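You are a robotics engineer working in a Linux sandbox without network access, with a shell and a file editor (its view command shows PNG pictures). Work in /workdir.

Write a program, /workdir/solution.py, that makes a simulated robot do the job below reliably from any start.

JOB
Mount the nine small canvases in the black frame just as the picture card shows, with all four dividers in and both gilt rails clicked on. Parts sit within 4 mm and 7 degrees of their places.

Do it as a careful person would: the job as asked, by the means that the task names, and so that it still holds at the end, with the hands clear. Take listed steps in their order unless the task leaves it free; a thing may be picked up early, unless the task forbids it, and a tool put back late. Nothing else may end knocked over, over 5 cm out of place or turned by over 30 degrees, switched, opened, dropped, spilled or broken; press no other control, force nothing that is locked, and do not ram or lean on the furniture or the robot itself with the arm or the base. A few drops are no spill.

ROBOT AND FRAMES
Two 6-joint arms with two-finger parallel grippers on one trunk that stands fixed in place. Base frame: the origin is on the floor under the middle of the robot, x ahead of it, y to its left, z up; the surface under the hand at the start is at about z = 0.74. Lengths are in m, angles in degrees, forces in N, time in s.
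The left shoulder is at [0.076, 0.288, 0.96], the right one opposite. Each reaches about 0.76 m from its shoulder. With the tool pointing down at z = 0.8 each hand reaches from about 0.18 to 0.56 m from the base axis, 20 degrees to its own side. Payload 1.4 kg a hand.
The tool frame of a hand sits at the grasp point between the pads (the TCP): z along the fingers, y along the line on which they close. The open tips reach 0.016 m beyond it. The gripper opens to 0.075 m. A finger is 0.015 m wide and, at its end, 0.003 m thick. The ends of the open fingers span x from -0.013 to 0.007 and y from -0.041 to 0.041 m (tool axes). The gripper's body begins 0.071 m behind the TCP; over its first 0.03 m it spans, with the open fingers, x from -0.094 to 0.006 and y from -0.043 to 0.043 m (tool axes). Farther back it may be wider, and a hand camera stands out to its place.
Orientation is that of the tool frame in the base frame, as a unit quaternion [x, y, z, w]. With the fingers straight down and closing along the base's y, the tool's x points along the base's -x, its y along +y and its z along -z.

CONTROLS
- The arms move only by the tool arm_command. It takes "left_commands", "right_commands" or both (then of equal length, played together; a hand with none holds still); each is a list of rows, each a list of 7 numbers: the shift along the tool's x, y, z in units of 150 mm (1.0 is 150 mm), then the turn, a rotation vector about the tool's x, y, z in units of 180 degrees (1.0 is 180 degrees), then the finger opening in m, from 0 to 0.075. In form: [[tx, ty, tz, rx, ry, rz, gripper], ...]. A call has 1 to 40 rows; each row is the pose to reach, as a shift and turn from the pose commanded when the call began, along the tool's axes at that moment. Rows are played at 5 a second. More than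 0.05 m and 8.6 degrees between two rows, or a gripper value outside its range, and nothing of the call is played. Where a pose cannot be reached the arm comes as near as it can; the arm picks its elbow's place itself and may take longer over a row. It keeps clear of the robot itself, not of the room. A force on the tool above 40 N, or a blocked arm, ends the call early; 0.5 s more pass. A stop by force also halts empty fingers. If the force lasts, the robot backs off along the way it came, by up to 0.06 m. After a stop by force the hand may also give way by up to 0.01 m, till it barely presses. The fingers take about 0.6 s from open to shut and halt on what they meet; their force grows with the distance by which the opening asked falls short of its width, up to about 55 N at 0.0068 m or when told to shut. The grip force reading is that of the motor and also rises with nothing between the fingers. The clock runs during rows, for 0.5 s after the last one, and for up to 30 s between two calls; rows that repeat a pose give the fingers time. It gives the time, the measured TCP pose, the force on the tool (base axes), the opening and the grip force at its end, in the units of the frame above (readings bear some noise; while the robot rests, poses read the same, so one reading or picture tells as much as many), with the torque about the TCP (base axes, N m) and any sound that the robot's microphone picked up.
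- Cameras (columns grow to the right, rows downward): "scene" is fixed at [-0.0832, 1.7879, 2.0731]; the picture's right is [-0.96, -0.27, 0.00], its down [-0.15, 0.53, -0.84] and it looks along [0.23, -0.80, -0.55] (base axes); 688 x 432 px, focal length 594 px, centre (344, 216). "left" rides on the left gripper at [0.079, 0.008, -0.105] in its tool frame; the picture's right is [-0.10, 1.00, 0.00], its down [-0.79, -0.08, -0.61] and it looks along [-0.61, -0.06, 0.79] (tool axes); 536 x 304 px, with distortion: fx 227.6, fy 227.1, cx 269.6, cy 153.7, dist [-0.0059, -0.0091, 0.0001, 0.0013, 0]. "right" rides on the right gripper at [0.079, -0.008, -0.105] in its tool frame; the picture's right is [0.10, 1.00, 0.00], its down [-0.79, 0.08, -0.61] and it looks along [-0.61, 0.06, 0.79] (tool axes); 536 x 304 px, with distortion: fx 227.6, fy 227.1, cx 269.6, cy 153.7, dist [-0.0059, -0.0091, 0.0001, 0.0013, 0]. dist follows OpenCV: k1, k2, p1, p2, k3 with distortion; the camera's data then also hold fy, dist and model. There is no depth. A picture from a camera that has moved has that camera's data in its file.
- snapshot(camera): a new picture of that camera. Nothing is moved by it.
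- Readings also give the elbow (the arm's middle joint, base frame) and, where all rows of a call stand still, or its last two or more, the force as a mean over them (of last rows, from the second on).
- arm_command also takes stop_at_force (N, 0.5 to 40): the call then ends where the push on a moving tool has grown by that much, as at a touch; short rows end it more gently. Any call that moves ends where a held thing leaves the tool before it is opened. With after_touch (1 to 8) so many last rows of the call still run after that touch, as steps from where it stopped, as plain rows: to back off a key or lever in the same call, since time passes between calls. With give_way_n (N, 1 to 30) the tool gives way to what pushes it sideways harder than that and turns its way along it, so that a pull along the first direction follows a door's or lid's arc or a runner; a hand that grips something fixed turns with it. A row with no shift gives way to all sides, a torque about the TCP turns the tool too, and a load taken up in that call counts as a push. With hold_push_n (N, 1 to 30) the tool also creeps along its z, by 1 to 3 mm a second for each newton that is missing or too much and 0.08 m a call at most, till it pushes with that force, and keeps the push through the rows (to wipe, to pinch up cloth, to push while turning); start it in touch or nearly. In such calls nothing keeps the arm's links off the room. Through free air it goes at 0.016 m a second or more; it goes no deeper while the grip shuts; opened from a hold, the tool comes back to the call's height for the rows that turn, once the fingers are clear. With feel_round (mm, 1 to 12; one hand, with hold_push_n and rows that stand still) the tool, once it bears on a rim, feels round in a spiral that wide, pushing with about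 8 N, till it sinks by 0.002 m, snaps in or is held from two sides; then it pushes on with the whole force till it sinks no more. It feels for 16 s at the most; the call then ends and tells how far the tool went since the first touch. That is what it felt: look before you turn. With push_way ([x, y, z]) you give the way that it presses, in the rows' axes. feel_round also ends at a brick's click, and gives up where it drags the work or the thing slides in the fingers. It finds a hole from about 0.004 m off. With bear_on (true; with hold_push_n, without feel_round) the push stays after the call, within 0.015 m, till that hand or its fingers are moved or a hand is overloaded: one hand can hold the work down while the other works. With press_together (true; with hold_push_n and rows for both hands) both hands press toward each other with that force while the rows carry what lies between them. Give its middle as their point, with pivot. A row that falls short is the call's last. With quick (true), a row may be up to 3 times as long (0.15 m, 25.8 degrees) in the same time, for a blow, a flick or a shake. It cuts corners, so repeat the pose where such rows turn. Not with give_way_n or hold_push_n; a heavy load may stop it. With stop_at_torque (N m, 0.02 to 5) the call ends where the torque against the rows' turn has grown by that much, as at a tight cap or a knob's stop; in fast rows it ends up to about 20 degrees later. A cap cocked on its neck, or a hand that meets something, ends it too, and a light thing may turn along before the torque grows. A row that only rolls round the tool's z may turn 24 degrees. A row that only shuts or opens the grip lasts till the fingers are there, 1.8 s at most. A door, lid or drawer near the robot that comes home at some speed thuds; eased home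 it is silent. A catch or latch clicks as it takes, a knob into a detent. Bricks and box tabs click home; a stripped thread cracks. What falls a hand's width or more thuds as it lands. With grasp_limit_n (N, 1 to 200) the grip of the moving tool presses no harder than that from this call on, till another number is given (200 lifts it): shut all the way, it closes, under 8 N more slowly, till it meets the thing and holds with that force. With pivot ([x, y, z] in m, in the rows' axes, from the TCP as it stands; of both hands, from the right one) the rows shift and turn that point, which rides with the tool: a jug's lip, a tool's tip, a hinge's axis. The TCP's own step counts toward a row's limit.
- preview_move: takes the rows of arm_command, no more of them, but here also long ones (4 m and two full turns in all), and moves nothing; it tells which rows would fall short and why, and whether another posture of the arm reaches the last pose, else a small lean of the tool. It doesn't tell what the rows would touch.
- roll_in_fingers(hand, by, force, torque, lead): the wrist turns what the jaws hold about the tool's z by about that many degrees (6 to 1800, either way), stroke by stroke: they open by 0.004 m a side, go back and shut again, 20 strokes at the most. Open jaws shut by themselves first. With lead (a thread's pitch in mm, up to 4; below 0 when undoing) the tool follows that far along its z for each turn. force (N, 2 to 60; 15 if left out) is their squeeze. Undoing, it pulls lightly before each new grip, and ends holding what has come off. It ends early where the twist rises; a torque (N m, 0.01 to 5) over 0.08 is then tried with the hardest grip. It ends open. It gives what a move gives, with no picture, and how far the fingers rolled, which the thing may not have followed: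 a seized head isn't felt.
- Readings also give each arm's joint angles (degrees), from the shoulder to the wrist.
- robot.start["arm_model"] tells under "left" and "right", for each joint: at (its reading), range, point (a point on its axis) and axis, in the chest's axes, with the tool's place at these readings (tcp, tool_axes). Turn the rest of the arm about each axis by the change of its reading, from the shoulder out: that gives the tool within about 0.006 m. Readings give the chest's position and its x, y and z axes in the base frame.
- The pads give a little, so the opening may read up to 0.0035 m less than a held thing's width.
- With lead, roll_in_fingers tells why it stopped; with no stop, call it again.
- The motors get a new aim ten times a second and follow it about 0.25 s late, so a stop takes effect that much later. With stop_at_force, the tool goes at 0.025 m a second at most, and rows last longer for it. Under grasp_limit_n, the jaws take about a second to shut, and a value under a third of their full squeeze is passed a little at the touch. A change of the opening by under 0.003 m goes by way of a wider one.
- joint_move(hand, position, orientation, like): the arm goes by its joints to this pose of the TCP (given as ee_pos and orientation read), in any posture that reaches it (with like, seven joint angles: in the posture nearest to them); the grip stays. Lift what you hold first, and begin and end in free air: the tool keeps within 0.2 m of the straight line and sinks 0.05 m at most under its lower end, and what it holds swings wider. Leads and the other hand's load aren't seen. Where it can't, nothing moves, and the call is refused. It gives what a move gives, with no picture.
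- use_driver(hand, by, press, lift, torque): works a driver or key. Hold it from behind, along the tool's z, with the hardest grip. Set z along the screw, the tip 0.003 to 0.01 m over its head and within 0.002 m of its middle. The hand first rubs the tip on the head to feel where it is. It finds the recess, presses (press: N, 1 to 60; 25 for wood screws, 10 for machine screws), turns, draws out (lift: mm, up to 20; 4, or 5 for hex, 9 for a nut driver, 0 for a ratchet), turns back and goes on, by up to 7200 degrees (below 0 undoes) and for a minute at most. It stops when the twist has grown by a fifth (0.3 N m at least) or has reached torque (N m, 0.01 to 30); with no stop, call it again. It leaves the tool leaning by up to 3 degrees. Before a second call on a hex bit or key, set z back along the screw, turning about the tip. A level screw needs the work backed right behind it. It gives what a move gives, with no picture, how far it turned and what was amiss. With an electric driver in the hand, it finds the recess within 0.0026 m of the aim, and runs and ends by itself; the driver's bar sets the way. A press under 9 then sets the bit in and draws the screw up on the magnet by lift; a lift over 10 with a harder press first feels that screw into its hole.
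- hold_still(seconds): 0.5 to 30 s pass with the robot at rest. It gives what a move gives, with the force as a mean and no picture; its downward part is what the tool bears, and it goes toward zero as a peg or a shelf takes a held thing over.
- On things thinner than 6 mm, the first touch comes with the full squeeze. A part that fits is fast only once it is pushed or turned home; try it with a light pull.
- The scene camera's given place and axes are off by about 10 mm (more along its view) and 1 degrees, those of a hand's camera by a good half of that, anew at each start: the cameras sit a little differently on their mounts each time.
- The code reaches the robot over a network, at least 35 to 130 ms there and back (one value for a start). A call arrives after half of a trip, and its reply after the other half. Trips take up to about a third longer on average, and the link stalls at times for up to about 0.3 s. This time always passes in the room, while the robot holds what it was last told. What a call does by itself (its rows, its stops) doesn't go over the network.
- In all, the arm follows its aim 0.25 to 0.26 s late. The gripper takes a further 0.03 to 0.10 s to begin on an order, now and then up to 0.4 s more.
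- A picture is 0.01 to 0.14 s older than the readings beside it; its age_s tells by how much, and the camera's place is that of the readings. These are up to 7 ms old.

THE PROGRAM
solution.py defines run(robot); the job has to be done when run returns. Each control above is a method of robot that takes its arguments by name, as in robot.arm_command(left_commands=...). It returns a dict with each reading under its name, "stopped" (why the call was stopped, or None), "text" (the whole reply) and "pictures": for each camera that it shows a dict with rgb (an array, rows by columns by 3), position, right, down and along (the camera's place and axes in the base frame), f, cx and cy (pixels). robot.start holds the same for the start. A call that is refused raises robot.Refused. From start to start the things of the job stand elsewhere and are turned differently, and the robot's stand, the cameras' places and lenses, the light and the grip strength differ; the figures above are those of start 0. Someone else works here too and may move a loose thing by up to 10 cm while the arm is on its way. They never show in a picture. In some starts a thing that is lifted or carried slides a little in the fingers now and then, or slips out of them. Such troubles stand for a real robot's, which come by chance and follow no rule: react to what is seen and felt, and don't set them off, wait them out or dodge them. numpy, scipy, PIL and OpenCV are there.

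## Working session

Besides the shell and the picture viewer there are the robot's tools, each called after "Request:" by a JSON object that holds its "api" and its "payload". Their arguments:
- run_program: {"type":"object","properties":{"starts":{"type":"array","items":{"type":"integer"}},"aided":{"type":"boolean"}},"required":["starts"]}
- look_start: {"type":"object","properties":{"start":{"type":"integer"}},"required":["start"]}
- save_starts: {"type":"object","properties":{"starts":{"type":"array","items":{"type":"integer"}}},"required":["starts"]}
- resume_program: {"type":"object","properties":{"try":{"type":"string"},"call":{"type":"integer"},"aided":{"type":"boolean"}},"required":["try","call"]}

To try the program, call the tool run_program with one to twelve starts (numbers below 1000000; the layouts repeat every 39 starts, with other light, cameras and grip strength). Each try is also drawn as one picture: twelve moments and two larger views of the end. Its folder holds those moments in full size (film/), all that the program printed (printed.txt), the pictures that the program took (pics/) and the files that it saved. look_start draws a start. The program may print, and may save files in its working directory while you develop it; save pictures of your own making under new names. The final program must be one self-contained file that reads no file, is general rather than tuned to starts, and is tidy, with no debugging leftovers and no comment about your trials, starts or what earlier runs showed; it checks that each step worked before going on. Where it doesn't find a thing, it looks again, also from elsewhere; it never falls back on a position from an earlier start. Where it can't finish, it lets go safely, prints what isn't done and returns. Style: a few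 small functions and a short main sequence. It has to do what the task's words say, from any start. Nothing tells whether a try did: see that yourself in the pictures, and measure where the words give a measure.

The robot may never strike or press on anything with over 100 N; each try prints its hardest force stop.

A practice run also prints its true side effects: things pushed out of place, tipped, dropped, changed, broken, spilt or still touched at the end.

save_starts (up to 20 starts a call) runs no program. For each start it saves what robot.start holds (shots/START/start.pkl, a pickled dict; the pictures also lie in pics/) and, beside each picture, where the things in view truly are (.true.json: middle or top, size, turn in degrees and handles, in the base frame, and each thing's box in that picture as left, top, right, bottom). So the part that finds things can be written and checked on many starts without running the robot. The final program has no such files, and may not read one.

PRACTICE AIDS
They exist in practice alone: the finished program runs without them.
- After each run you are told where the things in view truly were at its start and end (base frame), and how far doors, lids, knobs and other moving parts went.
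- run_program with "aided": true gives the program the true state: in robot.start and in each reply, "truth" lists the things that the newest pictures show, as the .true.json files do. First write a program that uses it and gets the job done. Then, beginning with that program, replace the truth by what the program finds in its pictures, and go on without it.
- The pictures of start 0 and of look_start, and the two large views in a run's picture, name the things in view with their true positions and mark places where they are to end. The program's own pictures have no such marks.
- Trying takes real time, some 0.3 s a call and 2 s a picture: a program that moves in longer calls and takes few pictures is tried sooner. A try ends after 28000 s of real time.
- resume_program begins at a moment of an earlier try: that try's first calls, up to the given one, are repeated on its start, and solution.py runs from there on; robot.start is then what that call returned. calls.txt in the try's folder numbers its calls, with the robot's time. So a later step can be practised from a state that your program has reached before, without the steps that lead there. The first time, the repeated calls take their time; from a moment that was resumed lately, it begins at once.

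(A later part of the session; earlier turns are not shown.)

```bash
cd /workdir && ls && wc -l src/* && cat src/10_base.py src/20_shapes.py
```

```text
V.pkl
__pycache__
bars.npy
bench_div.pkl
build.py
chk1.pkl
chk2.pkl
data.py
dev.py
e.py
ed1.py
ed2.py
ed3.py
edges.py
exp.py
exp_div.py
exp_f.py
exp_f2.py
exp_ins.py
exp_s.py
exp_s.txt
final.py
full.py
full_033.py
geo.py
kin.py
lab.py
lg.sh
lib_dev.py
lint.py
moved.py
o1.txt
o2.txt
pics
pv.py
runs
shots
solution.py
src
src_022
src_023
src_026
src_033
src_036
src_037
src_038
src_039
start0
sub.py
t1.py
t10.py
t11.py
t12.py
t13.py
t14.py
t15.py
t16.py
t17.py
t18.py
t19.py
t2.py
t20.py
t21.py
t22.py
t23.py
t24.py
t25.py
t26.py
t27.py
t28.py
t29.py
t3.py
t30.py
t31.py
t32.py
t33.py
t34.py
t35.py
t36.py
t37.py
t38.py
t39.py
t4.py
t40.py
t41.py
t42.py
t43.py
t44.py
t45.py
t46.py
t47.py
t48.py
t49.py
t5.py
t50.py
t51.py
t52.py
t53.py
t54.py
t6.py
t7.py
t8.py
t9.py
tex.pkl
true.pkl
trunkfit.pkl
trunkxy.pkl
v
   149 src/10_base.py
   138 src/20_shapes.py
   181 src/30_view.py
   288 src/35_find.py
   278 src/40_arm.py
   102 src/45_plan.py
   345 src/50_bench.py
   620 src/60_job.py
  2101 total
"""Mounts nine canvases, four dividers and two gilt rails in the black frame.

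The hand cameras find every part by fitting a box model to its edges. Each part is lined up
with its place by sight while it is held, set down, and looked at again before the next one.
"""
import collections
import contextlib
import itertools
import re

import cv2
import numpy as np
from scipy.optimize import least_squares, linear_sum_assignment
from scipy.spatial import KDTree
from scipy.spatial.transform import Rotation

BENCH, REST_HEIGHT = 0.74, 0.012


class Trouble(Exception):
    """A step did not work."""


class Lost(Exception):
    """Something is not found, however it is looked for."""


# ---------------------------------------------------------------- poses (4 x 4, metres, degrees)

def pose(rotation=np.eye(3), at=(0, 0, 0)):
    result = np.eye(4)
    result[:3, :3], result[:3, 3] = rotation, at
    return result


def shift(x, y, z):
    return pose(at=(x, y, z))


def turn(x, y, z):
    return pose(cv2.Rodrigues(np.radians([float(x), y, z]))[0])


def flat(x, y, z, yaw):
    return shift(x, y, z) @ turn(0, 0, yaw)


def inverse(T):
    return pose(T[:3, :3].T, -T[:3, :3].T @ T[:3, 3])


def apply(T, points):
    return points @ T[:3, :3].T + T[:3, 3]


def carried(poses, points):
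    """The points as each one of a stack of poses carries them."""
    return np.einsum('...ij,kj->...ki', poses[..., :3, :3], points) + poses[..., None, :3, 3]


def to_vector(T):
    return np.r_[T[:3, 3], Rotation.from_matrix(T[:3, :3]).as_rotvec(degrees=True)]


def from_vector(v):
    return shift(*v[:3]) @ turn(*v[3:])


def yaw_of(T):
    return np.degrees(np.arctan2(-T[0, 1], T[1, 1]))


def levelled(T, z):
    return flat(T[0, 3], T[1, 3], z, yaw_of(T))


def distance(A, B):
    return np.linalg.norm(A[:2, 3] - B[:2, 3])


def unit(v):
    return v / (np.linalg.norm(v, axis=-1, keepdims=True) + 1e-12)


def hand_at(x, y, z, yaw=0.0, lean=0.0):
    """The fingers point down and lean forward, the camera is behind them; yaw 0 faces ahead."""
    return flat(x, y, z, yaw) @ turn(0, 180 - lean, 0)


# ---------------------------------------------------------------- arm kinematics

SHOULDER_OUT, UPPER_ARM, FOREARM, WRIST = 0.02, 0.264, (0.245, 0.06), 0.074
TCP_FROM_WRIST = (0.044, 0.0, 0.1663)
LIMITS = np.array([[-120, 120], [-80, 112], [20, 170], [-82, 83], [-80, 80], [-112, 112]])


def forward(base, q):
    """The TCP's pose at the joint angles q: swing, shoulder, elbow, pitch, side, roll."""
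    return (flat(*base, q[0]) @ shift(SHOULDER_OUT, 0, 0) @ turn(0, q[1], 0)
            @ shift(0, 0, UPPER_ARM) @ turn(0, q[2] - 90, 0) @ shift(FOREARM[0], 0, FOREARM[1])
            @ turn(0, q[3] - 90, 0) @ shift(0, 0, -WRIST) @ turn(q[4], 0, 0) @ turn(0, 0, q[5])
            @ turn(0, 180, 0) @ shift(*TCP_FROM_WRIST))


def joints(base, T):
    """The joint angles for a pose or a stack of poses; beyond reach the elbow overstretches."""
    x_axis, z_axis = T[..., :3, 0], T[..., :3, 2]
    wrist = T[..., :3, 3] - T[..., :3, :3] @ TCP_FROM_WRIST - base
    swing = np.arctan2(wrist[..., 1], wrist[..., 0])
    c, s = np.cos(swing), np.sin(swing)
    side = np.arcsin(np.clip(c * z_axis[..., 1] - s * z_axis[..., 0], -1, 1))
    lean = np.arctan2(c * z_axis[..., 0] + s * z_axis[..., 1], -z_axis[..., 2])
    ahead = np.stack([c * np.cos(lean), s * np.cos(lean), np.sin(lean)], -1)
    roll = np.arctan2(-np.sum(x_axis * np.cross(ahead, z_axis), -1), -np.sum(x_axis * ahead, -1))
    out = np.hypot(wrist[..., 0], wrist[..., 1]) - SHOULDER_OUT - WRIST * np.sin(lean)
    up = wrist[..., 2] + WRIST * np.cos(lean)
    length = np.hypot(*FOREARM)
    cosine = (out ** 2 + up ** 2 - UPPER_ARM ** 2 - length ** 2) / (2 * UPPER_ARM * length)
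    bend = np.arccos(np.clip(cosine, -1, 1))
    shoulder = np.arctan2(out, up) - np.arctan2(length * np.sin(bend),
                                                UPPER_ARM + length * np.cos(bend))
    elbow = bend + np.arctan2(FOREARM[1], FOREARM[0]) - np.maximum(cosine - 1, 0)
    pitch = np.pi - lean - shoulder - elbow
    return np.degrees(np.stack([swing, shoulder, elbow, pitch, side, roll], -1))


def margin(base, T, offsets):
    """Degrees left to the nearest joint limit, or mm to full stretch; below zero out of reach."""
    q = joints(base, T) - offsets
    bend = np.radians(q[..., 2]) - np.arctan2(FOREARM[1], FOREARM[0])
    slack = 2000 * UPPER_ARM * (1 - np.cos(bend / 2))
    return np.minimum(np.minimum(q - LIMITS[:, 0], LIMITS[:, 1] - q).min(-1), slack)


def room_to_trunk(T):
    """Roughly how far a hand is from the robot's own body."""
    points = carried(T, np.array([(0.051, 0, -0.064), (-0.022, 0, -0.037), (-0.03, 0, -0.164)]))
    x, y, z = np.moveaxis(points, -1, 0)
    beside = np.hypot(np.maximum(np.abs(y) - 0.466, 0), np.maximum(np.abs(z - 0.865) - 0.088, 0))
    room = np.hypot(np.maximum(x - 0.281, 0), beside) + 0.3 * np.minimum(x - 0.281, 0)
    return (room + [0.047, 0.018, 0.013]).min(-1)


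def room_to_card(card, points, taper=50):
    """Roughly how far a set of points is from the leaning picture card. A small taper keeps
    them off the space beside it too."""
    x, y, z = np.moveaxis(apply(inverse(card), points), -1, 0)
    before = 0.5 * z - 0.866 * (y + 0.08)
    return np.maximum(before + taper * np.maximum(np.abs(x - 0.056) - 0.225, 0), z - 0.27).min(-1)


# ---------------------------------------------------------------- the things, as boxes

class Shape:
    """A body of boxes (x0, x1, y0, y1, z0, z1 in mm, colour), with points along its edges.
    Loose boxes hide what is behind them but give no edges."""

    def __init__(self, name, boxes, step=0.002, ground=(130, 132, 135), loose=()):
        self.name, self.ground, self.motif = name, np.array(ground, float), None
        self.upright, self.tipped = self, 0
        every = [*boxes, *loose]
        self.boxes = np.array([np.sort(np.reshape(box[:6], (3, 2))).T for box in every]) / 1000
        self.colours = np.array([box[6] for box in every], float)
        self.half = self.boxes[:, 1, :2].max(0)
        self.height = self.boxes[:, 1, 2].max()
        self.points, self.tangents = self.edge_points(self.boxes[:len(boxes)], step)

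    def edge_points(self, boxes, step):
        """Points along those edges of the boxes that are edges of the body, and their ways."""
        points, axes = [], []
        for (low, high), axis, u, v in itertools.product(boxes, range(3), (0, 1), (0, 1)):
            count = int((high - low)[axis] / step + 0.5)
            points += [low + np.roll([(k + 0.5) / count, u, v], axis) * (high - low)
                       for k in range(count)]
            axes += [axis] * count
        points, axes, eye = np.array(points), np.array(axes), np.eye(3)
        filled = 0
        for u, v in itertools.product((-2e-5, 2e-5), repeat=2):
            near = (points + u * eye[(axes + 1) % 3] + v * eye[(axes + 2) % 3])[:, None]
            filled += ((near > self.boxes[:, 0]) & (near < self.boxes[:, 1])).all(2).any(1)
        return points[filled % 2 == 1], eye[axes[filled % 2 == 1]]

    def boxes_at(self, T):
        """The boxes of the body where it lies square at a pose."""
        return [(*np.ravel(1000 * apply(T, box).T), colour)
                for box, colour in zip(self.boxes, self.colours)]

    def hit(self, origin, rays):
        """Where each ray first meets the body (as a multiple of the ray) and the colour there."""
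        slopes = (1 / np.where(np.abs(rays) < 1e-9, 1e-9, rays)).astype(np.float32)[:, None]
        boxes = (self.boxes - origin).astype(np.float32)
        first, second = boxes[:, 0] * slopes, boxes[:, 1] * slopes
        entries = np.minimum(first, second)
        enter, leave = entries.max(2), np.maximum(first, second).min(2)
        reach = np.where((enter <= leave) & (enter > 0), enter, np.inf)
        rows, box = np.arange(len(rays)), reach.argmin(1)
        reach, colour = reach[rows, box], self.colours[box]
        top, sides = colour, colour * np.where(colour.max(1) < 70, 0.25, 0.55)[:, None]
        if self.motif is not None:
            x, y, _ = (origin + rays * np.minimum(reach, 9)[:, None]).T
            top = self.motif[tuple(np.clip(12.5 + 500 * np.array([-y, x]), 0, 24).astype(int))]
        return reach, np.where(entries[rows, box].argmax(1)[:, None] == 2, top, sides)


BLACK, BACKING, GREY = (50, 50, 54), (90, 90, 94), (145, 145, 150)
WHITE, GOLD, WOOD = (205, 203, 192), (190, 155, 45), (105, 75, 50)


def between_notches(end, width):
    return (-end, -33 - width / 2), (-33 + width / 2, 33 - width / 2), (33 + width / 2, end)


def frame_boxes():
    """The backing, the title plate, and the rim with its slots for the dividers."""
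    boxes = [(-92.5, 92.5, -92.5, 92.5, 0, 6, BACKING),
             (-35.3, 35.3, -118.3, -103.8, 16, 16.3, GOLD)]
    for s in (1, -1):
        boxes += [(-122, 122, s * 99.5, s * 122, 0, 16, BLACK),
                  (s * 105.5, s * 122, -99.5, 99.5, 0, 16, BLACK),
                  (-105.5, 105.5, s * 92.5, s * 99.5, 0, 6, BLACK),
                  (s * 92.5, s * 105.5, -92.5, 92.5, 0, 11, BLACK)]
        boxes += [(a, b, s * 92.5, s * 99.5, 6, 16, BLACK) for a, b in between_notches(105.5, 15)]
        boxes += [(s * 92.5, s * 105.5, a, b, 11, 16, BLACK) for a, b in between_notches(92.5, 15)]
    return boxes


def canvas(name, colour, *strokes):
    """A canvas with its motif: strokes of (colour, width or 0 to fill, x, y, ...) in mm."""
    shape = Shape(name + ' canvas', [(-25, 25, -25, 25, 0, 22, colour)])
    motif = np.full((200, 200, 3), colour, np.uint8)
    for paint, width, *corners in strokes:
        corners = np.int32(4 * np.reshape(corners, (-1, 2)))
        if width:
            cv2.polylines(motif, [np.r_[corners, corners[-1:]]], False, paint, int(4 * width))
        else:
            cv2.fillPoly(motif, [corners], paint)
    small = cv2.resize(np.float32(motif), (25, 25), interpolation=cv2.INTER_AREA)
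    shape.motif = cv2.GaussianBlur(small, (0, 0), 0.6)
    return shape


def on_side(bar, way):
    """The bar as it lies when it has tipped over toward its x (way 1) or away from it (-1)."""
    T = shift(-way * bar.height / 2, 0, bar.half[0]) @ turn(0, 90 * way, 0)
    shape = Shape(f'tipped {bar.name}', bar.boxes_at(T), ground=bar.ground)
    shape.upright, shape.tipped = bar, way
    return shape


FRAME = Shape('frame', frame_boxes(), 0.004)
SHORT = Shape('grey divider', [(-6.8, 6.8, -98, 98, 0, 5, GREY)]
              + [(-6.8, 6.8, a, b, 5, 10, GREY) for a, b in between_notches(98, 16.4)],
              ground=(85, 85, 85))
LONG = Shape('white divider', [(-6.9, 6.9, -104, 104, 5, 10, WHITE)]
             + [(-6.9, 6.9, a, b, 0, 5, WHITE) for a, b in between_notches(91.5, 16)],
             ground=(115, 115, 115))
RAIL = Shape('gilt rail', [(-8.7, 8.7, -100, 100, 0, 14, GOLD)])
DIVIDERS = (SHORT, LONG)
BARS = (*DIVIDERS, RAIL, *(on_side(bar, way) for bar in (*DIVIDERS, RAIL) for way in (1, -1)))
ON_REST = [(shape, shift(0.044 * k - 0.066, 0, REST_HEIGHT))
           for k, shape in enumerate(2 * DIVIDERS)]
FULL_REST = Shape('rest', [(-85, 85, -70, 70, 0, 12, WOOD)]
                  + [box for shape, T in ON_REST for box in shape.boxes_at(T)], 0.004)

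SNOW, DARK, PURPLE, TEAL = (240, 235, 225), (70, 35, 20), (95, 50, 146), (15, 152, 153)
YELLOW, ORANGE, GREEN, RED = (232, 190, 45), (235, 110, 45), (54, 152, 38), (208, 43, 34)
CANVASES = (
    canvas('moon', PURPLE, (SNOW, 23, 18, 16.5), (PURPLE, 20, 24.5, 13), (SNOW, 4, 40, 9),
           (SNOW, 4, 43.5, 24), (SNOW, 0, 18, 50, 23.5, 43, 29, 50)),
    canvas('cloud', (224, 122, 160), (SNOW, 13, 11, 21, 39, 21), (SNOW, 21, 25, 16.5),
           (YELLOW, 78, 28.5, 82)),
    canvas('bird', (245, 130, 37), (DARK, 2.2, 4, 8.5, 10, 9, 13.5, 14, 17, 9, 23, 8.5),
           (DARK, 2.2, 24, 16, 30, 16.5, 33.5, 21.5, 37, 16.5, 43, 16),
           ((120, 35, 30), 0, 19, 50, 24.5, 44, 30.5, 50)),
    canvas('mountain', (27, 86, 172), (SNOW, 0, 6, 0, 42.5, 0, 34.5, 13, 27, 4.5, 18, 15),
           (TEAL, 15, 0, 50, 50, 50)),
    canvas('sun', YELLOW, (ORANGE, 25, 26.5, 39.5), (ORANGE, 2, 26.5, 7, 26.5, 22),
           (ORANGE, 2, 11, 12, 18, 24.5), (ORANGE, 2, 42, 12, 35, 24.5),
           (ORANGE, 2, 2, 25, 12, 31), (ORANGE, 2, 50, 26, 41, 31),
           (GREEN, 0, 0, 46, 29, 39, 50, 41.5, 50, 50, 0, 50)),
    canvas('barn', RED, (SNOW, 0, 15, 28, 34, 28, 34, 50, 15, 50), (RED, 1.5, 15, 28, 34, 51),
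           (RED, 1.5, 34, 28, 15, 51)),
    canvas('lake', TEAL, (SNOW, 0, 23.5, 5.5, 23.5, 30, 39, 30),
           (DARK, 0, 10.5, 31.5, 40.5, 31.5, 35, 40.5, 16.5, 40.5)),
    canvas('tree', GREEN, (DARK, 5, 25, 35, 25, 44), ((20, 70, 30), 0, 25, 3.5, 12, 35, 38.5, 35)),
    canvas('field', (126, 78, 41), *(((215, 165, 90), 1.8, 25 + 4.8 * k, 0, 25 + 14.2 * k, 50)
                                     for k in np.arange(-2.5, 3))))
```

```bash
cd /workdir && cat src/30_view.py src/35_find.py
```

```text
# ---------------------------------------------------------------- pictures

FINGER_OUTLINE = np.array([(-50.2, 2.3, -35.9), (-7.3, -0.2, 12.4), (4.9, 0.5, 15.9),
                           (6.4, 2.6, 14), (6.1, 7.6, -12.4), (6.4, 23, -50.2),
                           (11.7, 19.8, -60.9)]) / 1000
FINGER_ROOT = np.array([(6, 0, -60), (-60, 0, -60), (6, 0, 15)]) / 1000


def sample(image, pixels):
    rows = pixels.astype(np.float32).reshape(len(pixels), -1, 2)
    values = cv2.remap(image, rows, None, cv2.INTER_LINEAR, borderMode=cv2.BORDER_REPLICATE)
    return values.reshape(pixels.shape[:-1] + image.shape[2:])


def balanced(rgb):
    """The picture without its colour cast."""
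    pixels = cv2.blur(rgb, (5, 5))[:220:4, ::4].reshape(-1, 3) + 1
    level = pixels.mean(1)
    grey = (np.ptp(pixels, axis=1) < 0.35 * level) & (level > 40) & (level < 200)
    cast = np.median(pixels[grey] / level[grey, None], 0) if grey.any() else 1
    return rgb / np.float32(cast)


def find_edges(image, pixels, normals, contrast, search):
    """The offset along each normal to the best step of the given colour, and its strength."""
    steps = np.arange(-search - 1.5, search + 1.6, 0.5)
    line = pixels[:, None] + steps[None, :, None] * normals[:, None]
    along = normals[:, None, ::-1] * [1, -1]
    profile = np.mean([sample(image, line + a * along) for a in (-1.5, 0, 1.5)], 0)
    profile = np.einsum('nsc,nc->ns', profile, unit(contrast))
    slope, steps = profile[:, 4:] - profile[:, :-4], steps[3:-3]
    before, here, after = slope[:, :-2], slope[:, 1:-1], slope[:, 2:]
    strength = np.where((here >= before) & (here > after), np.maximum(here, 0), 0)
    best = (np.sqrt(strength) * np.exp(-0.5 * (steps / search) ** 2)).argmax(1)
    a, b, c, strength = (v[np.arange(len(best)), best] for v in (before, here, after, strength))
    between = 0.25 * (a - c) / np.minimum(a - 2 * b + c, -1e-6) * (strength > 0)
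    return steps[best] + between, strength


class View:
    """A hand camera's picture, with the camera's pose in the base frame."""

    def __init__(self, picture, hand, mount, gap):
        self.picture, self.hand, self.camera = picture, hand, hand @ mount
        self.rgb = balanced(picture['rgb'].astype(np.float32))
        self.sharp, self.soft = (cv2.GaussianBlur(self.rgb, (0, 0), s) for s in (0.7, 1.3))
        level = cv2.blur(picture['rgb'], (3, 3)).min(2)
        glaring = np.uint8(level > max(215, level.max() - 25.0))
        self.burnt = cv2.erode(glaring, np.ones((5, 5), np.uint8))
        hidden = np.zeros(self.rgb.shape[:2], np.uint8)
        hidden[228:, 60:-60] = 1
        for side in (1, -1):
            finger = (np.r_[FINGER_OUTLINE, FINGER_ROOT] + [0, gap / 2, 0]) * [1, side, 1]
            hull = cv2.convexHull(np.int32(self.pixels(apply(hand, finger))))
            cv2.fillConvexPoly(hidden, hull, 1)
        self.clear = 1 - cv2.dilate(hidden, np.ones((9, 9), np.uint8))
        self.clear[:3], self.clear[-3:], self.clear[:, :3], self.clear[:, -3:] = 0, 0, 0, 0

    def project(self, points):
        """Pixels of points in the camera's own frame; those behind it land far outside."""
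        lens = self.picture
        k1, k2, p1, p2 = lens['dist'][:4]
        ahead, depth = points[..., 2] > 0.02, np.maximum(points[..., 2], 0.02)
        x, y = (np.where(ahead, points[..., k] / depth, 9) for k in (0, 1))
        r2 = np.minimum(x * x + y * y, 3)
        k = 1 + k1 * r2 + k2 * r2 * r2
        column = (x * k + 2 * p1 * x * y + p2 * (r2 + 2 * x * x)) * lens['f'] + lens['cx']
        row = (y * k + 2 * p2 * x * y + p1 * (r2 + 2 * y * y)) * lens['fy'] + lens['cy']
        return np.stack([column, row], -1)

    def pixels(self, points):
        return self.project(apply(inverse(self.camera), points))

    def shows(self, pixels):
        return sample(self.clear, pixels) > 0

    def flattened(self, image, plane, cells, pitch):
        """The image as it lies on a plane, seen from above, and where that is in view."""
        steps = (np.arange(cells) - (cells - 1) / 2) * pitch
        x, y = np.meshgrid(steps, -steps)
        pixels = self.pixels(apply(plane, np.stack([x, y, 0 * x], -1)))
        return sample(image, pixels), self.shows(pixels)

    def on_bench(self, column, row):
        """The point of the bench that is seen at a pixel."""
        lens, eye = self.picture, self.camera[:3, 3]
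        ray = self.camera[:3, :3] @ [(column - lens['cx']) / lens['f'],
                                     (row - lens['cy']) / lens['fy'], 1]
        return eye + ray * (BENCH - eye[2]) / min(ray[2], -1e-3)

    def cast(self, scene, rays):
        """Depth and colour that the bodies of a scene, (shape, pose), give along camera rays."""
        depth, colour = np.full(len(rays), np.inf), np.tile(scene[0][0].ground, (len(rays), 1))
        for shape, T in scene:
            camera = inverse(T) @ self.camera
            reach, surface = shape.hit(camera[:3, 3], rays @ camera[:3, :3].T)
            nearer = reach < depth
            depth[nearer], colour[nearer] = reach[nearer], surface[nearer]
        return depth, colour

    def edges(self, shape, T, others):
        """The edge points that should show: points, their normals in the picture, the step."""
        scene, local = [(shape, T), *others], inverse(self.camera) @ T
        points = apply(local, shape.points)
        keep = np.flatnonzero(self.shows(self.project(points)))
        keep = keep[self.cast(scene, points[keep])[0] > 0.998]
        points = points[keep]
        along = unit(self.project(points + 1e-4 * shape.tangents[keep] @ local[:3, :3].T)
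                     - self.project(points))
        normals = along[:, ::-1] * [1, -1]
        pixel = np.c_[normals, np.zeros(len(keep))] / self.picture['f']
        rays = np.concatenate([points / points[:, 2:] + s * pixel for s in (-2, -0.3, 0.3, 2)])
        a, b, c, d = self.cast(scene, rays)[1].reshape(4, -1, 3)
        step = np.linalg.norm(c - b, axis=1)
        clean = (step > 20) & (np.linalg.norm([a - b, d - c], axis=2).max(0) < 0.35 * step)
        return shape.points[keep[clean]], normals[clean], (c - b)[clean]

    def fit(self, shape, guess, spread, others=(), searches=(12, 8, 5, 3, 2)):
        """Moves a shape onto its edges in the picture. The spread (m, degrees, own axes) tells
        how far the guess may be off. Gives the pose and the share of edge points that agree;
        those that sunlight burns out count half."""
        T, swell, most_swell = guess, 0.0, 0.05 if shape in BARS else 1e-5
        prior = np.diag(np.r_[spread[:3], np.radians(spread[3:]), most_swell] ** -2.0)
        for search in searches:
            points, normals, contrast = self.edges(shape, T, others)
            if len(points) < 12:
                return T, 0.0
            pixels = self.pixels(apply(T, points))
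            offsets, strength = find_edges(self.sharp if search < 8 else self.soft,
                                           pixels, normals, contrast, search)
            found, trust = pixels + offsets[:, None] * normals, np.minimum(strength / 25, 1) ** 2
            for round_ in range(5):
                local = inverse(self.camera) @ T
                seen = apply(local, points * [1 + swell, 1, 1])
                error = np.sum((found - self.project(seen)) * normals, 1)
                pull = np.c_[normals, -np.sum(normals * seen[:, :2], 1) / seen[:, 2]]
                pull = self.picture['f'] * pull / seen[:, 2:] @ local[:3, :3]
                jacobian = np.c_[pull, np.cross(points, pull), pull[:, 0] * points[:, 0]]
                scale = max(search / (2 + round_), 0.5)
                weighted = jacobian.T * trust / (1 + (error / scale) ** 2) ** 2 / scale ** 2
                back = to_vector(inverse(T) @ guess)
                step = np.linalg.solve(weighted @ jacobian + prior, weighted @ error
                                       + prior @ np.r_[back[:3], np.radians(back[3:]), -swell])
                T, swell = T @ from_vector(np.r_[step[:3], np.degrees(step[3:6])]), swell + step[6]
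        agree = np.where(sample(self.burnt, pixels), 0.5, trust * (np.abs(error) < 1))
        return T, float(agree.mean())

    def seek(self, shape, guess, spread, others, nudges, enough):
        """Fits a shape from a guess and, where that is not good enough, from nudged guesses."""
        fits = [self.fit(shape, guess, spread, others)]
        if fits[0][1] < enough:
            fits += [self.fit(shape, guess @ nudge, spread, others) for nudge in nudges]
        best = max(fits, key=lambda fit: fit[1])
        return best if best[1] > fits[0][1] + 0.15 else fits[0]

    def slide(self, shape, T, reach, play, others=()):
        """Slides a bar along itself to where its ends and notches show best; gives how well."""
        offsets, scores = np.arange(-reach, reach + 1e-6, 0.0007), []
        marks = shape.points[(shape.tangents[:, 0] == 1) & (np.abs(shape.points[:, 0]) < 0.0045)
                             & (shape.points[:, 2] > 0.004)].round(5)
        scene, back = [(shape, T), *others], inverse(self.camera)
        for mark in np.unique(marks[:, 1:], axis=0):
            line = marks[(marks[:, 1:] == mark).all(1)]
            middle = apply(back @ T, line.mean(0))
            along = (back @ T)[:3, 1] * 0.0004
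            depth, colour = self.cast(scene, np.array([middle, middle - along, middle + along]))
            if depth[0] < 0.997 or np.linalg.norm(colour[2] - colour[1]) < 20:
                continue
            pixels = self.pixels(apply(T, line + offsets[:, None, None] * [0, 1, 0]))
            across = unit(pixels[-1] - pixels[0])
            before, after = (sample(self.sharp, pixels + s * across) for s in (-1, 1))
            step = (after - before) @ unit(colour[2] - colour[1]) / ((after + before).mean(2) + 40)
            score = np.tanh(np.median(step, 1) / 0.2)
            scores.append(np.where(self.shows(pixels).all(1), score, 0.15))
        scores = np.array(scores or [0 * offsets])
        nearby = cv2.dilate(scores, np.ones((1, 2 * int(play / 0.0007) + 1)))
        total = (0.9 * nearby + 0.1 * scores).mean(0)
        best = np.argmax(total - 0.05 * (offsets / reach) ** 2)
        return T @ shift(0, offsets[best], 0), total[best]


# ---------------------------------------------------------------- finding things

Sighting = collections.namedtuple('Sighting', 'quality shape pose eye')


def peaks(score, apart, least, most):
    """The highest local maxima as (score, row, column)."""
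    highest = cv2.dilate(score, np.ones(apart, np.uint8))
    rows, columns = np.nonzero((score >= highest) & (score > least))
    found = []
    for value, row, column in sorted(zip(score[rows, columns], rows, columns), reverse=True):
        if all(abs(row - r) > apart[0] / 2 or abs(column - c) > apart[1] / 2 for _, r, c in found):
            found.append((value, row, column))
            if len(found) == most:
                break
    return found


def on_map(plane, cells, pitch, row, column):
    return plane @ shift((column - (cells - 1) / 2) * pitch, ((cells - 1) / 2 - row) * pitch, 0)


def sighted(eye, T, z):
    """The level pose at height z on the line of sight to T."""
    return flat(*(eye + (T[:3, 3] - eye) * (z - eye[2]) / (T[2, 3] - eye[2])), yaw_of(T))


def sweep(view, feature, plane, reach, pitch, yaws, rate, apart):
    """Turns a top view through the yaws and gives the poses that are rated best, best first."""
    cells = int(2 * reach / pitch)
    top, shown = view.flattened(feature, plane, cells, pitch)
    top, found = np.where(shown, top, np.nan).astype(np.float32), []
    for yaw in yaws:
        matrix = cv2.getRotationMatrix2D(((cells - 1) / 2,) * 2, -float(yaw), 1)
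        score = rate(cv2.warpAffine(top, matrix, (cells, cells), borderValue=np.nan))
        found += [(value, on_map(plane @ turn(0, 0, yaw), cells, pitch, row, column))
                  for value, row, column in peaks(score, apart, 0.4, 8)]
    return [T for _, T in sorted(found, key=lambda item: -item[0])]


def dark_squares(top):
    """How much each place of a top view looks like the middle of the frame."""
    total = 0
    for axis, side in itertools.product((0, 1), (1, -1)):
        step = np.roll(top, 2 * side, axis) - np.roll(top, -2 * side, axis)
        step = np.nan_to_num(np.clip(step / 0.5, 0, 1), nan=0.2)
        step = cv2.blur(cv2.dilate(step, np.ones((5, 1) if axis == 0 else (1, 5))),
                        (56, 1) if axis == 0 else (1, 56))
        total = total + np.roll(step, 30 * side, axis) / 4
    return total


def shows_plate(view, frame):
    """Whether the title plate is where this pose of the frame has it."""
    line = np.linspace((-0.03, -0.111, 0.016), (0.03, -0.111, 0.016), 12)
    plate, beside = (view.pixels(apply(frame, line + (x, 0, 0))) for x in (0, 0.07))
    tint = [sample(view.soft, pixels) @ [0.5, 0.5, -1] for pixels in (plate, beside)]
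    return np.mean((tint[0] > tint[1] + 15) & view.shows(plate)) > 0.4


def find_frame(view, body, around, slack, last=None):
    """The frame's pose and how well it fits; slack is how far the camera's pose may be off.
    Its title plate tells its quarter turn, or else the pose that it last had."""
    tried, best, spread = [], (None, 0.0), slack * np.array([0.03, 0.03, 0.03, 8, 8, 8])
    for T in sweep(view, np.log(view.soft.max(2) + 15), flat(*around[:2], BENCH + 0.012, 0),
                   0.4, 0.004, range(0, 90, 4), dark_squares, (15, 15)):
        if len(tried) < 4 and best[1] < 0.6 and all(distance(T, other) > 0.03 for other in tried):
            tried.append(T)
            rough = [view.fit(body, levelled(T, BENCH), spread, (), searches)[0] for searches in
                     ((20, 20, 14, 14, 10, 6, 4), (10, 10, 8, 8, 6, 4), (6, 6, 6, 5, 5, 4))]
            for guess, yaw in itertools.product(rough, (0, 90, 180, 270)):
                seen, quality = view.fit(body, guess @ turn(0, 0, yaw), spread, (), (4, 3, 2))
                upright = (shows_plate(view, seen) if last is None
                           else seen[:3, 0] @ last[:3, 0] > 0.7)
                if quality > best[1] and upright:
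                    best = seen, quality
    return best


def support(view, T):
    """The height that a divider lies at: its wooden rest shows beside it."""
    lines = np.array([np.linspace((x, -0.045, 0), (x, 0.045, 0), 12) for x in (-0.022, 0.022)])
    colours = sample(view.soft, view.pixels(apply(levelled(T, BENCH + 0.004), lines)))
    wood = (colours[..., 0] - colours[..., 2] > 0.2 * colours[..., 0] + 3).mean(1)
    return BENCH + REST_HEIGHT * (wood.max() > 0.6)


def fit_bar(view, shape, guess, reach, others=()):
    """Fits a bar across, then along itself; gives its pose and the share of edges that agree."""
    T, _ = view.fit(shape, guess, (0.01, 0.001, 0.0005, 0.3, 0.3, 4), others, (12, 8, 5, 3))
    T, _ = view.slide(shape, T, reach, 0.0015 if shape.upright is SHORT else 0.0035, others)
    return view.fit(shape, T, (0.003, 0.003, 0.002, 0.3, 0.3, 1), others, (4, 3, 2))


def rate_bar(view, shape, T, sides):
    """A quality from a bar's sides, its ends and notches, and its colour."""
    ends = view.slide(shape, T, 0.003, 0.0015)[1]
    top = np.linspace((0, -0.094, shape.height), (0, 0.094, shape.height), 30)
    line = view.pixels(apply(T, top))
    colours, shown = sample(view.sharp, line), view.shows(line)
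    tinted = colours @ [0.5, 0.5, -1] > 0.17 * colours.max(1)
    golden = tinted & (np.abs(colours[:, 1] / (colours[:, 0] + 1) - 0.88) < 0.2)
    right = shown & (golden if shape.upright is RAIL else ~tinted)
    if shape.upright is LONG:
        around, in_view = view.flattened(view.soft.min(2), T, 24, 0.01)
        right &= colours.min(1) > min(1.2 * np.percentile(around[in_view | ~in_view.any()], 60),
                                      0.9 * around.max())
    if right.sum() < max(15, 0.85 * shown.sum()) or ends < 0.33:
        return 0.0
    return sides * (0.5 + 0.5 * right.mean()) * min(0.6 + 0.6 * ends, 1)


def divider_kind(view, T):
    """Grey or white, from close by: only a grey one has its notches on top, as dark steps."""
    line = view.pixels(apply(T, np.linspace((0, -0.065, 0.01), (0, 0.065, 0.01), 261)))
    level, shown = np.log(sample(view.sharp.mean(2), line) + 10), view.shows(line)
    dips = (np.minimum(level[:-20], level[20:]) - level[10:-10])[shown[:-20] & shown[20:]]
    say('    dip %.2f shown %.2f' % (dips.max(initial=0), shown.mean()))  # DEV
    return SHORT if dips.max(initial=0) > 0.35 else LONG if shown.mean() > 0.8 else None


def find_bars(view, shapes, around, reach, heights):
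    """Sightings of the dividers or of the rails near a point. Heights gives what else than the
    bench or the rest a bar may lie on."""
    red, green, blue = view.sharp.transpose(2, 0, 1)
    if RAIL in shapes:
        feature, beside = (2 * green - red - blue) / (view.sharp.mean(2) + 30) * 1.5, 10
    else:
        feature, beside = np.log(view.sharp.min(2) + 15), 6

    def ridges(top):
        middle = np.minimum(np.roll(top, 1, 1), np.roll(top, -1, 1))
        ridge = middle - np.maximum(np.roll(top, beside, 1), np.roll(top, -beside, 1))
        return cv2.blur(np.nan_to_num(np.clip(ridge / 0.2, 0, 1), nan=0.1), (3, 96))

    tried, found, eye = [], [], view.camera[:3, 3]
    for T in sweep(view, feature, flat(*around[:2], BENCH + 0.018, 0), reach + 0.1, 0.002,
                   range(0, 180, 3), ridges, (61, 11)):
        known = any((abs(inverse(other) @ T)[:2, 3] < (0.02, 0.15)).all() for other in tried)
        if len(tried) < 8 and not known:
            tried.append(T)
            likely = BENCH if RAIL in shapes else support(view, T)
            for z, shape in itertools.product((likely, *heights(T)), shapes):
                guess = sighted(eye, T, z + shape.height) @ shift(0, 0, -shape.height)
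                seen, sides = fit_bar(view, shape, guess, 0.06)
                weight = 1.15 if z == likely > BENCH else 1 - 3 * (z - BENCH)
                quality = weight * rate_bar(view, shape, seen, sides) - 0.05 * abs(shape.tipped)
                found.append(Sighting(quality, shape, seen, eye))
    return found


def find_rest(views, sightings):
    """The pose of the rest with all four dividers on it, from sightings of some, and its fit."""
    fits, spread = [(None, 0.0)], (0.005, 0.02, 0.002, 0.5, 0.5, 3)
    for seen in [seen for seen in sightings if seen.shape in DIVIDERS][:4]:
        T = sighted(seen.eye, seen.pose, BENCH + REST_HEIGHT)
        T = T @ turn(0, 0, 180 * (T[1, 0] > 0))
        for guess in (T @ inverse(place) for _, place in ON_REST):
            points = apply(guess, FULL_REST.points)
            view = max(views, key=lambda view: view.shows(view.pixels(points)).mean()
                       + 0.5 * unit(view.camera[:3, 3] - guess[:3, 3])[2])
            fits.append(view.fit(FULL_REST, guess, spread, (), (12, 8, 8, 5, 3, 2)))
    return max(fits, key=lambda fit: fit[1])


def match_motif(view, shape, top, slack, scale=1.0):
    """How well a canvas's motif shows on a plane near its origin, and where."""
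    cells, pitch, motif = 23 + 2 * slack, 0.002 * scale, shape.motif[1:-1, 1:-1]
    patch, shown = view.flattened(view.sharp, top, 2 * cells, pitch / 2)
    patch = cv2.resize(patch, (cells, cells), interpolation=cv2.INTER_AREA)
    whole = np.full((23, 23), 1 / 23 ** 2, np.float32)
    score = (cv2.matchTemplate(patch, motif, cv2.TM_CCOEFF_NORMED)
             - 4 * (1 - cv2.matchTemplate(patch, motif, cv2.TM_CCORR_NORMED))
             - 3 * (1 - cv2.matchTemplate(np.float32(shown[::2, ::2]), whole, cv2.TM_CCORR)))
    row, column = np.unravel_index(score.argmax(), score.shape)
    return score[row, column], on_map(top, len(score), pitch, row, column)


def motif_turns(view, shape, T):
    """How well the motif shows on a canvas at a pose, and at its three quarter turns. Where
    sunlight lies on the canvas, the pose's own turn has the benefit of the doubt."""
    top = T @ shift(0, 0, shape.height)
    scores = [match_motif(view, shape, top @ turn(0, 0, 90 * k), 1)[0] for k in range(4)]
    sunlit = np.mean(view.flattened(view.picture['rgb'].max(2), top, 12, 0.004)[0] > 235) > 0.05
    return np.array([max(scores[0], 0.35) if sunlit else scores[0], *scores[1:]])


def find_canvas(view, shape, around, reach, heights):
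    """Sightings of a canvas near a point; a patch with just its colour and size is a weak one."""
    plane, cells = flat(*around[:2], BENCH + 0.017, 0), int(2 * reach / 0.005) + 10
    top, shown = view.flattened(view.soft, plane, cells, 0.005)
    tint, wanted = top - top.mean(2, keepdims=True), shape.colours[0] - shape.colours[0].mean()
    vivid = np.ptp(top, axis=2) > 0.25 * top.max(2) + 5
    alike = np.float32((unit(tint) @ unit(wanted) > 0.93) & vivid & shown)
    share = cv2.blur(alike, (10, 10)) - 0.5 * cv2.blur(alike, (22, 22))
    found, eye, spread = [], view.camera[:3, 3], (0.005, 0.005, 0.002, 0.5, 0.5, 8)
    for likeness, row, column in peaks(share, (11, 11), 0.3, 4):
        patch = on_map(plane, cells, 0.005, row, column)
        found.append(Sighting(0.4 * likeness, shape, levelled(patch, BENCH), eye))
        for z in (BENCH, *heights(patch)):
            T = sighted(eye, patch, z + 0.017) @ shift(0, 0, 0.005)
            matches = [match_motif(view, shape, T @ turn(0, 0, yaw), 9) for yaw in range(0, 360, 8)]
            score, T = max(matches, key=lambda match: match[0])
            if score > 0.25:
                T, edges = view.fit(shape, T @ shift(0, 0, -shape.height), spread, (), (5, 3, 2))
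                motif = match_motif(view, shape, T @ shift(0, 0, shape.height), 1)[0]
                quality = max(min(edges + 0.2, motif) * (0.9 + 0.1 * edges),
                              0.6 * edges * (motif > 0.2))
                found.append(Sighting(quality * (1 - z + BENCH), shape, T, eye))
    return found


CARD_SCALE = 1.065
CELLS = [(0.066 * column, -0.066 * row) for row in (-1, 0, 1) for column in (-1, 0, 1)]
CARD_MARKS = (
    [(x + d, y + d) for x, y in CELLS for d in (-0.017, 0.017)],
    [(x, y) for x in (-0.08, 0, 0.08) for y in (-0.033, 0.033)] + [(-0.13, 0), (0, -0.133)],
    [(x, y) for x in (-0.107, 0.107) for y in (-0.085, 0, 0.085)] + [(0, -0.111)],
    [(x, y) for x in (-0.1, -0.06, 0.06, 0.1) for y in (-0.111, 0.111)])


def on_card(card):
    """The plane of the card's drawing, from the pose of the point under its middle."""
    return card @ shift(0, 0, 0.138) @ turn(60, 0, 0)


def colour_maps(view):
    """Where a picture is coloured, white, golden and black, in the order of the card's marks."""
    top = view.soft.max(2)
    level, vivid = np.median(top[view.clear > 0]), np.ptp(view.soft, axis=2) > 0.35 * top + 5
    kinds = (vivid, ~vivid & (top > level), vivid & (view.soft @ [-1, 2, -1] > 0.2 * top),
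             top < 0.55 * level)
    return [cv2.blur(np.float32(kind) - 0.5, (5, 5)) * view.clear for kind in kinds]


def find_card(views):
    """Where the card's drawing stands: coloured tiles, white dividers, gold rails, black frame."""
    marks = [apply(on_card(pose()), CARD_SCALE * np.c_[m, np.zeros(len(m))]) for m in CARD_MARKS]
    layers = [(view, *layer) for view in views for layer in zip(colour_maps(view), marks)]

    def best(xs, ys, yaws):
        spots = np.array([[(x, y, BENCH)] for x in xs for y in ys])
        scores = [sum(sample(image, view.pixels(spots + apply(turn(0, 0, yaw), points))).sum(1)
                      for view, image, points in layers) for yaw in yaws]
        k, spot = np.unravel_index(np.argmax(scores), np.shape(scores))
        return *spots[spot, 0, :2], yaws[k]

    x, y, yaw = best(np.arange(0.55, 1.0, 0.018), np.arange(-0.35, 0.45, 0.015),
                     np.arange(-120, -59, 10))
    steps = np.arange(-4, 5)
    x, y, yaw = best(x + 0.005 * steps, y + 0.004 * steps, yaw + 2.5 * steps)
    return flat(x, y, BENCH, yaw)


def read_card(views, card):
    """The canvases in the order of the cells, or None where the card is not read surely."""
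    tiles = [on_card(card) @ shift(CARD_SCALE * x, CARD_SCALE * y, 0) for x, y in CELLS]
    scores = np.array([[max(match_motif(view, shape, tile, 10, 1.1)[0] for view in views)
                        for shape in CANVASES] for tile in tiles])
    cells, shapes = linear_sum_assignment(scores, maximize=True)
    say('card', scores[cells, shapes], np.sort(scores, 1)[:, -2])  # DEV
    chosen = scores[cells, shapes]
    swaps = chosen[:, None] + chosen - scores[:, shapes] - scores[:, shapes].T
    sure = (chosen > 0.5).sum() >= 8 and swaps[~np.eye(9, dtype=bool)].min() > 0.15
    return [CANVASES[k] for k in shapes] if sure else None


def find_bench_edge(views):
    """How far ahead the grey bench begins."""
    votes = 0
    for view in views:
        top, shown = view.flattened(view.soft, flat(0.3, 0, BENCH, -90), 120, 0.005)
        level = min(np.median(view.soft.max(2)[view.clear > 0]), 150)
        grey = (np.ptp(top, axis=2) < 0.25 * top.max(2)) & (top.max(2) > 0.5 * level)
        votes = votes + (shown * (grey - 0.3)).sum(1)
    return 0.6 - 0.005 * (np.argmax(np.cumsum(votes)) + 1)


def find_glare(views):
    """The points of the bench that lie in sunlight, where pictures show little."""
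    spots = np.array([(x, y, BENCH) for x in np.arange(0.2, 0.7, 0.02)
                      for y in np.arange(-0.6, 0.6, 0.02)])
    patch = spots[:, None] + 0.012 * np.array([(1, 1, 0), (1, -1, 0), (-1, 1, 0), (-1, -1, 0)])
    lit = np.any([sample(view.burnt * view.clear, view.pixels(patch)).all(1) for view in views], 0)
    say('  glare', lit.sum())  # DEV
    return KDTree([(9, 9), *spots[lit, :2]])
```

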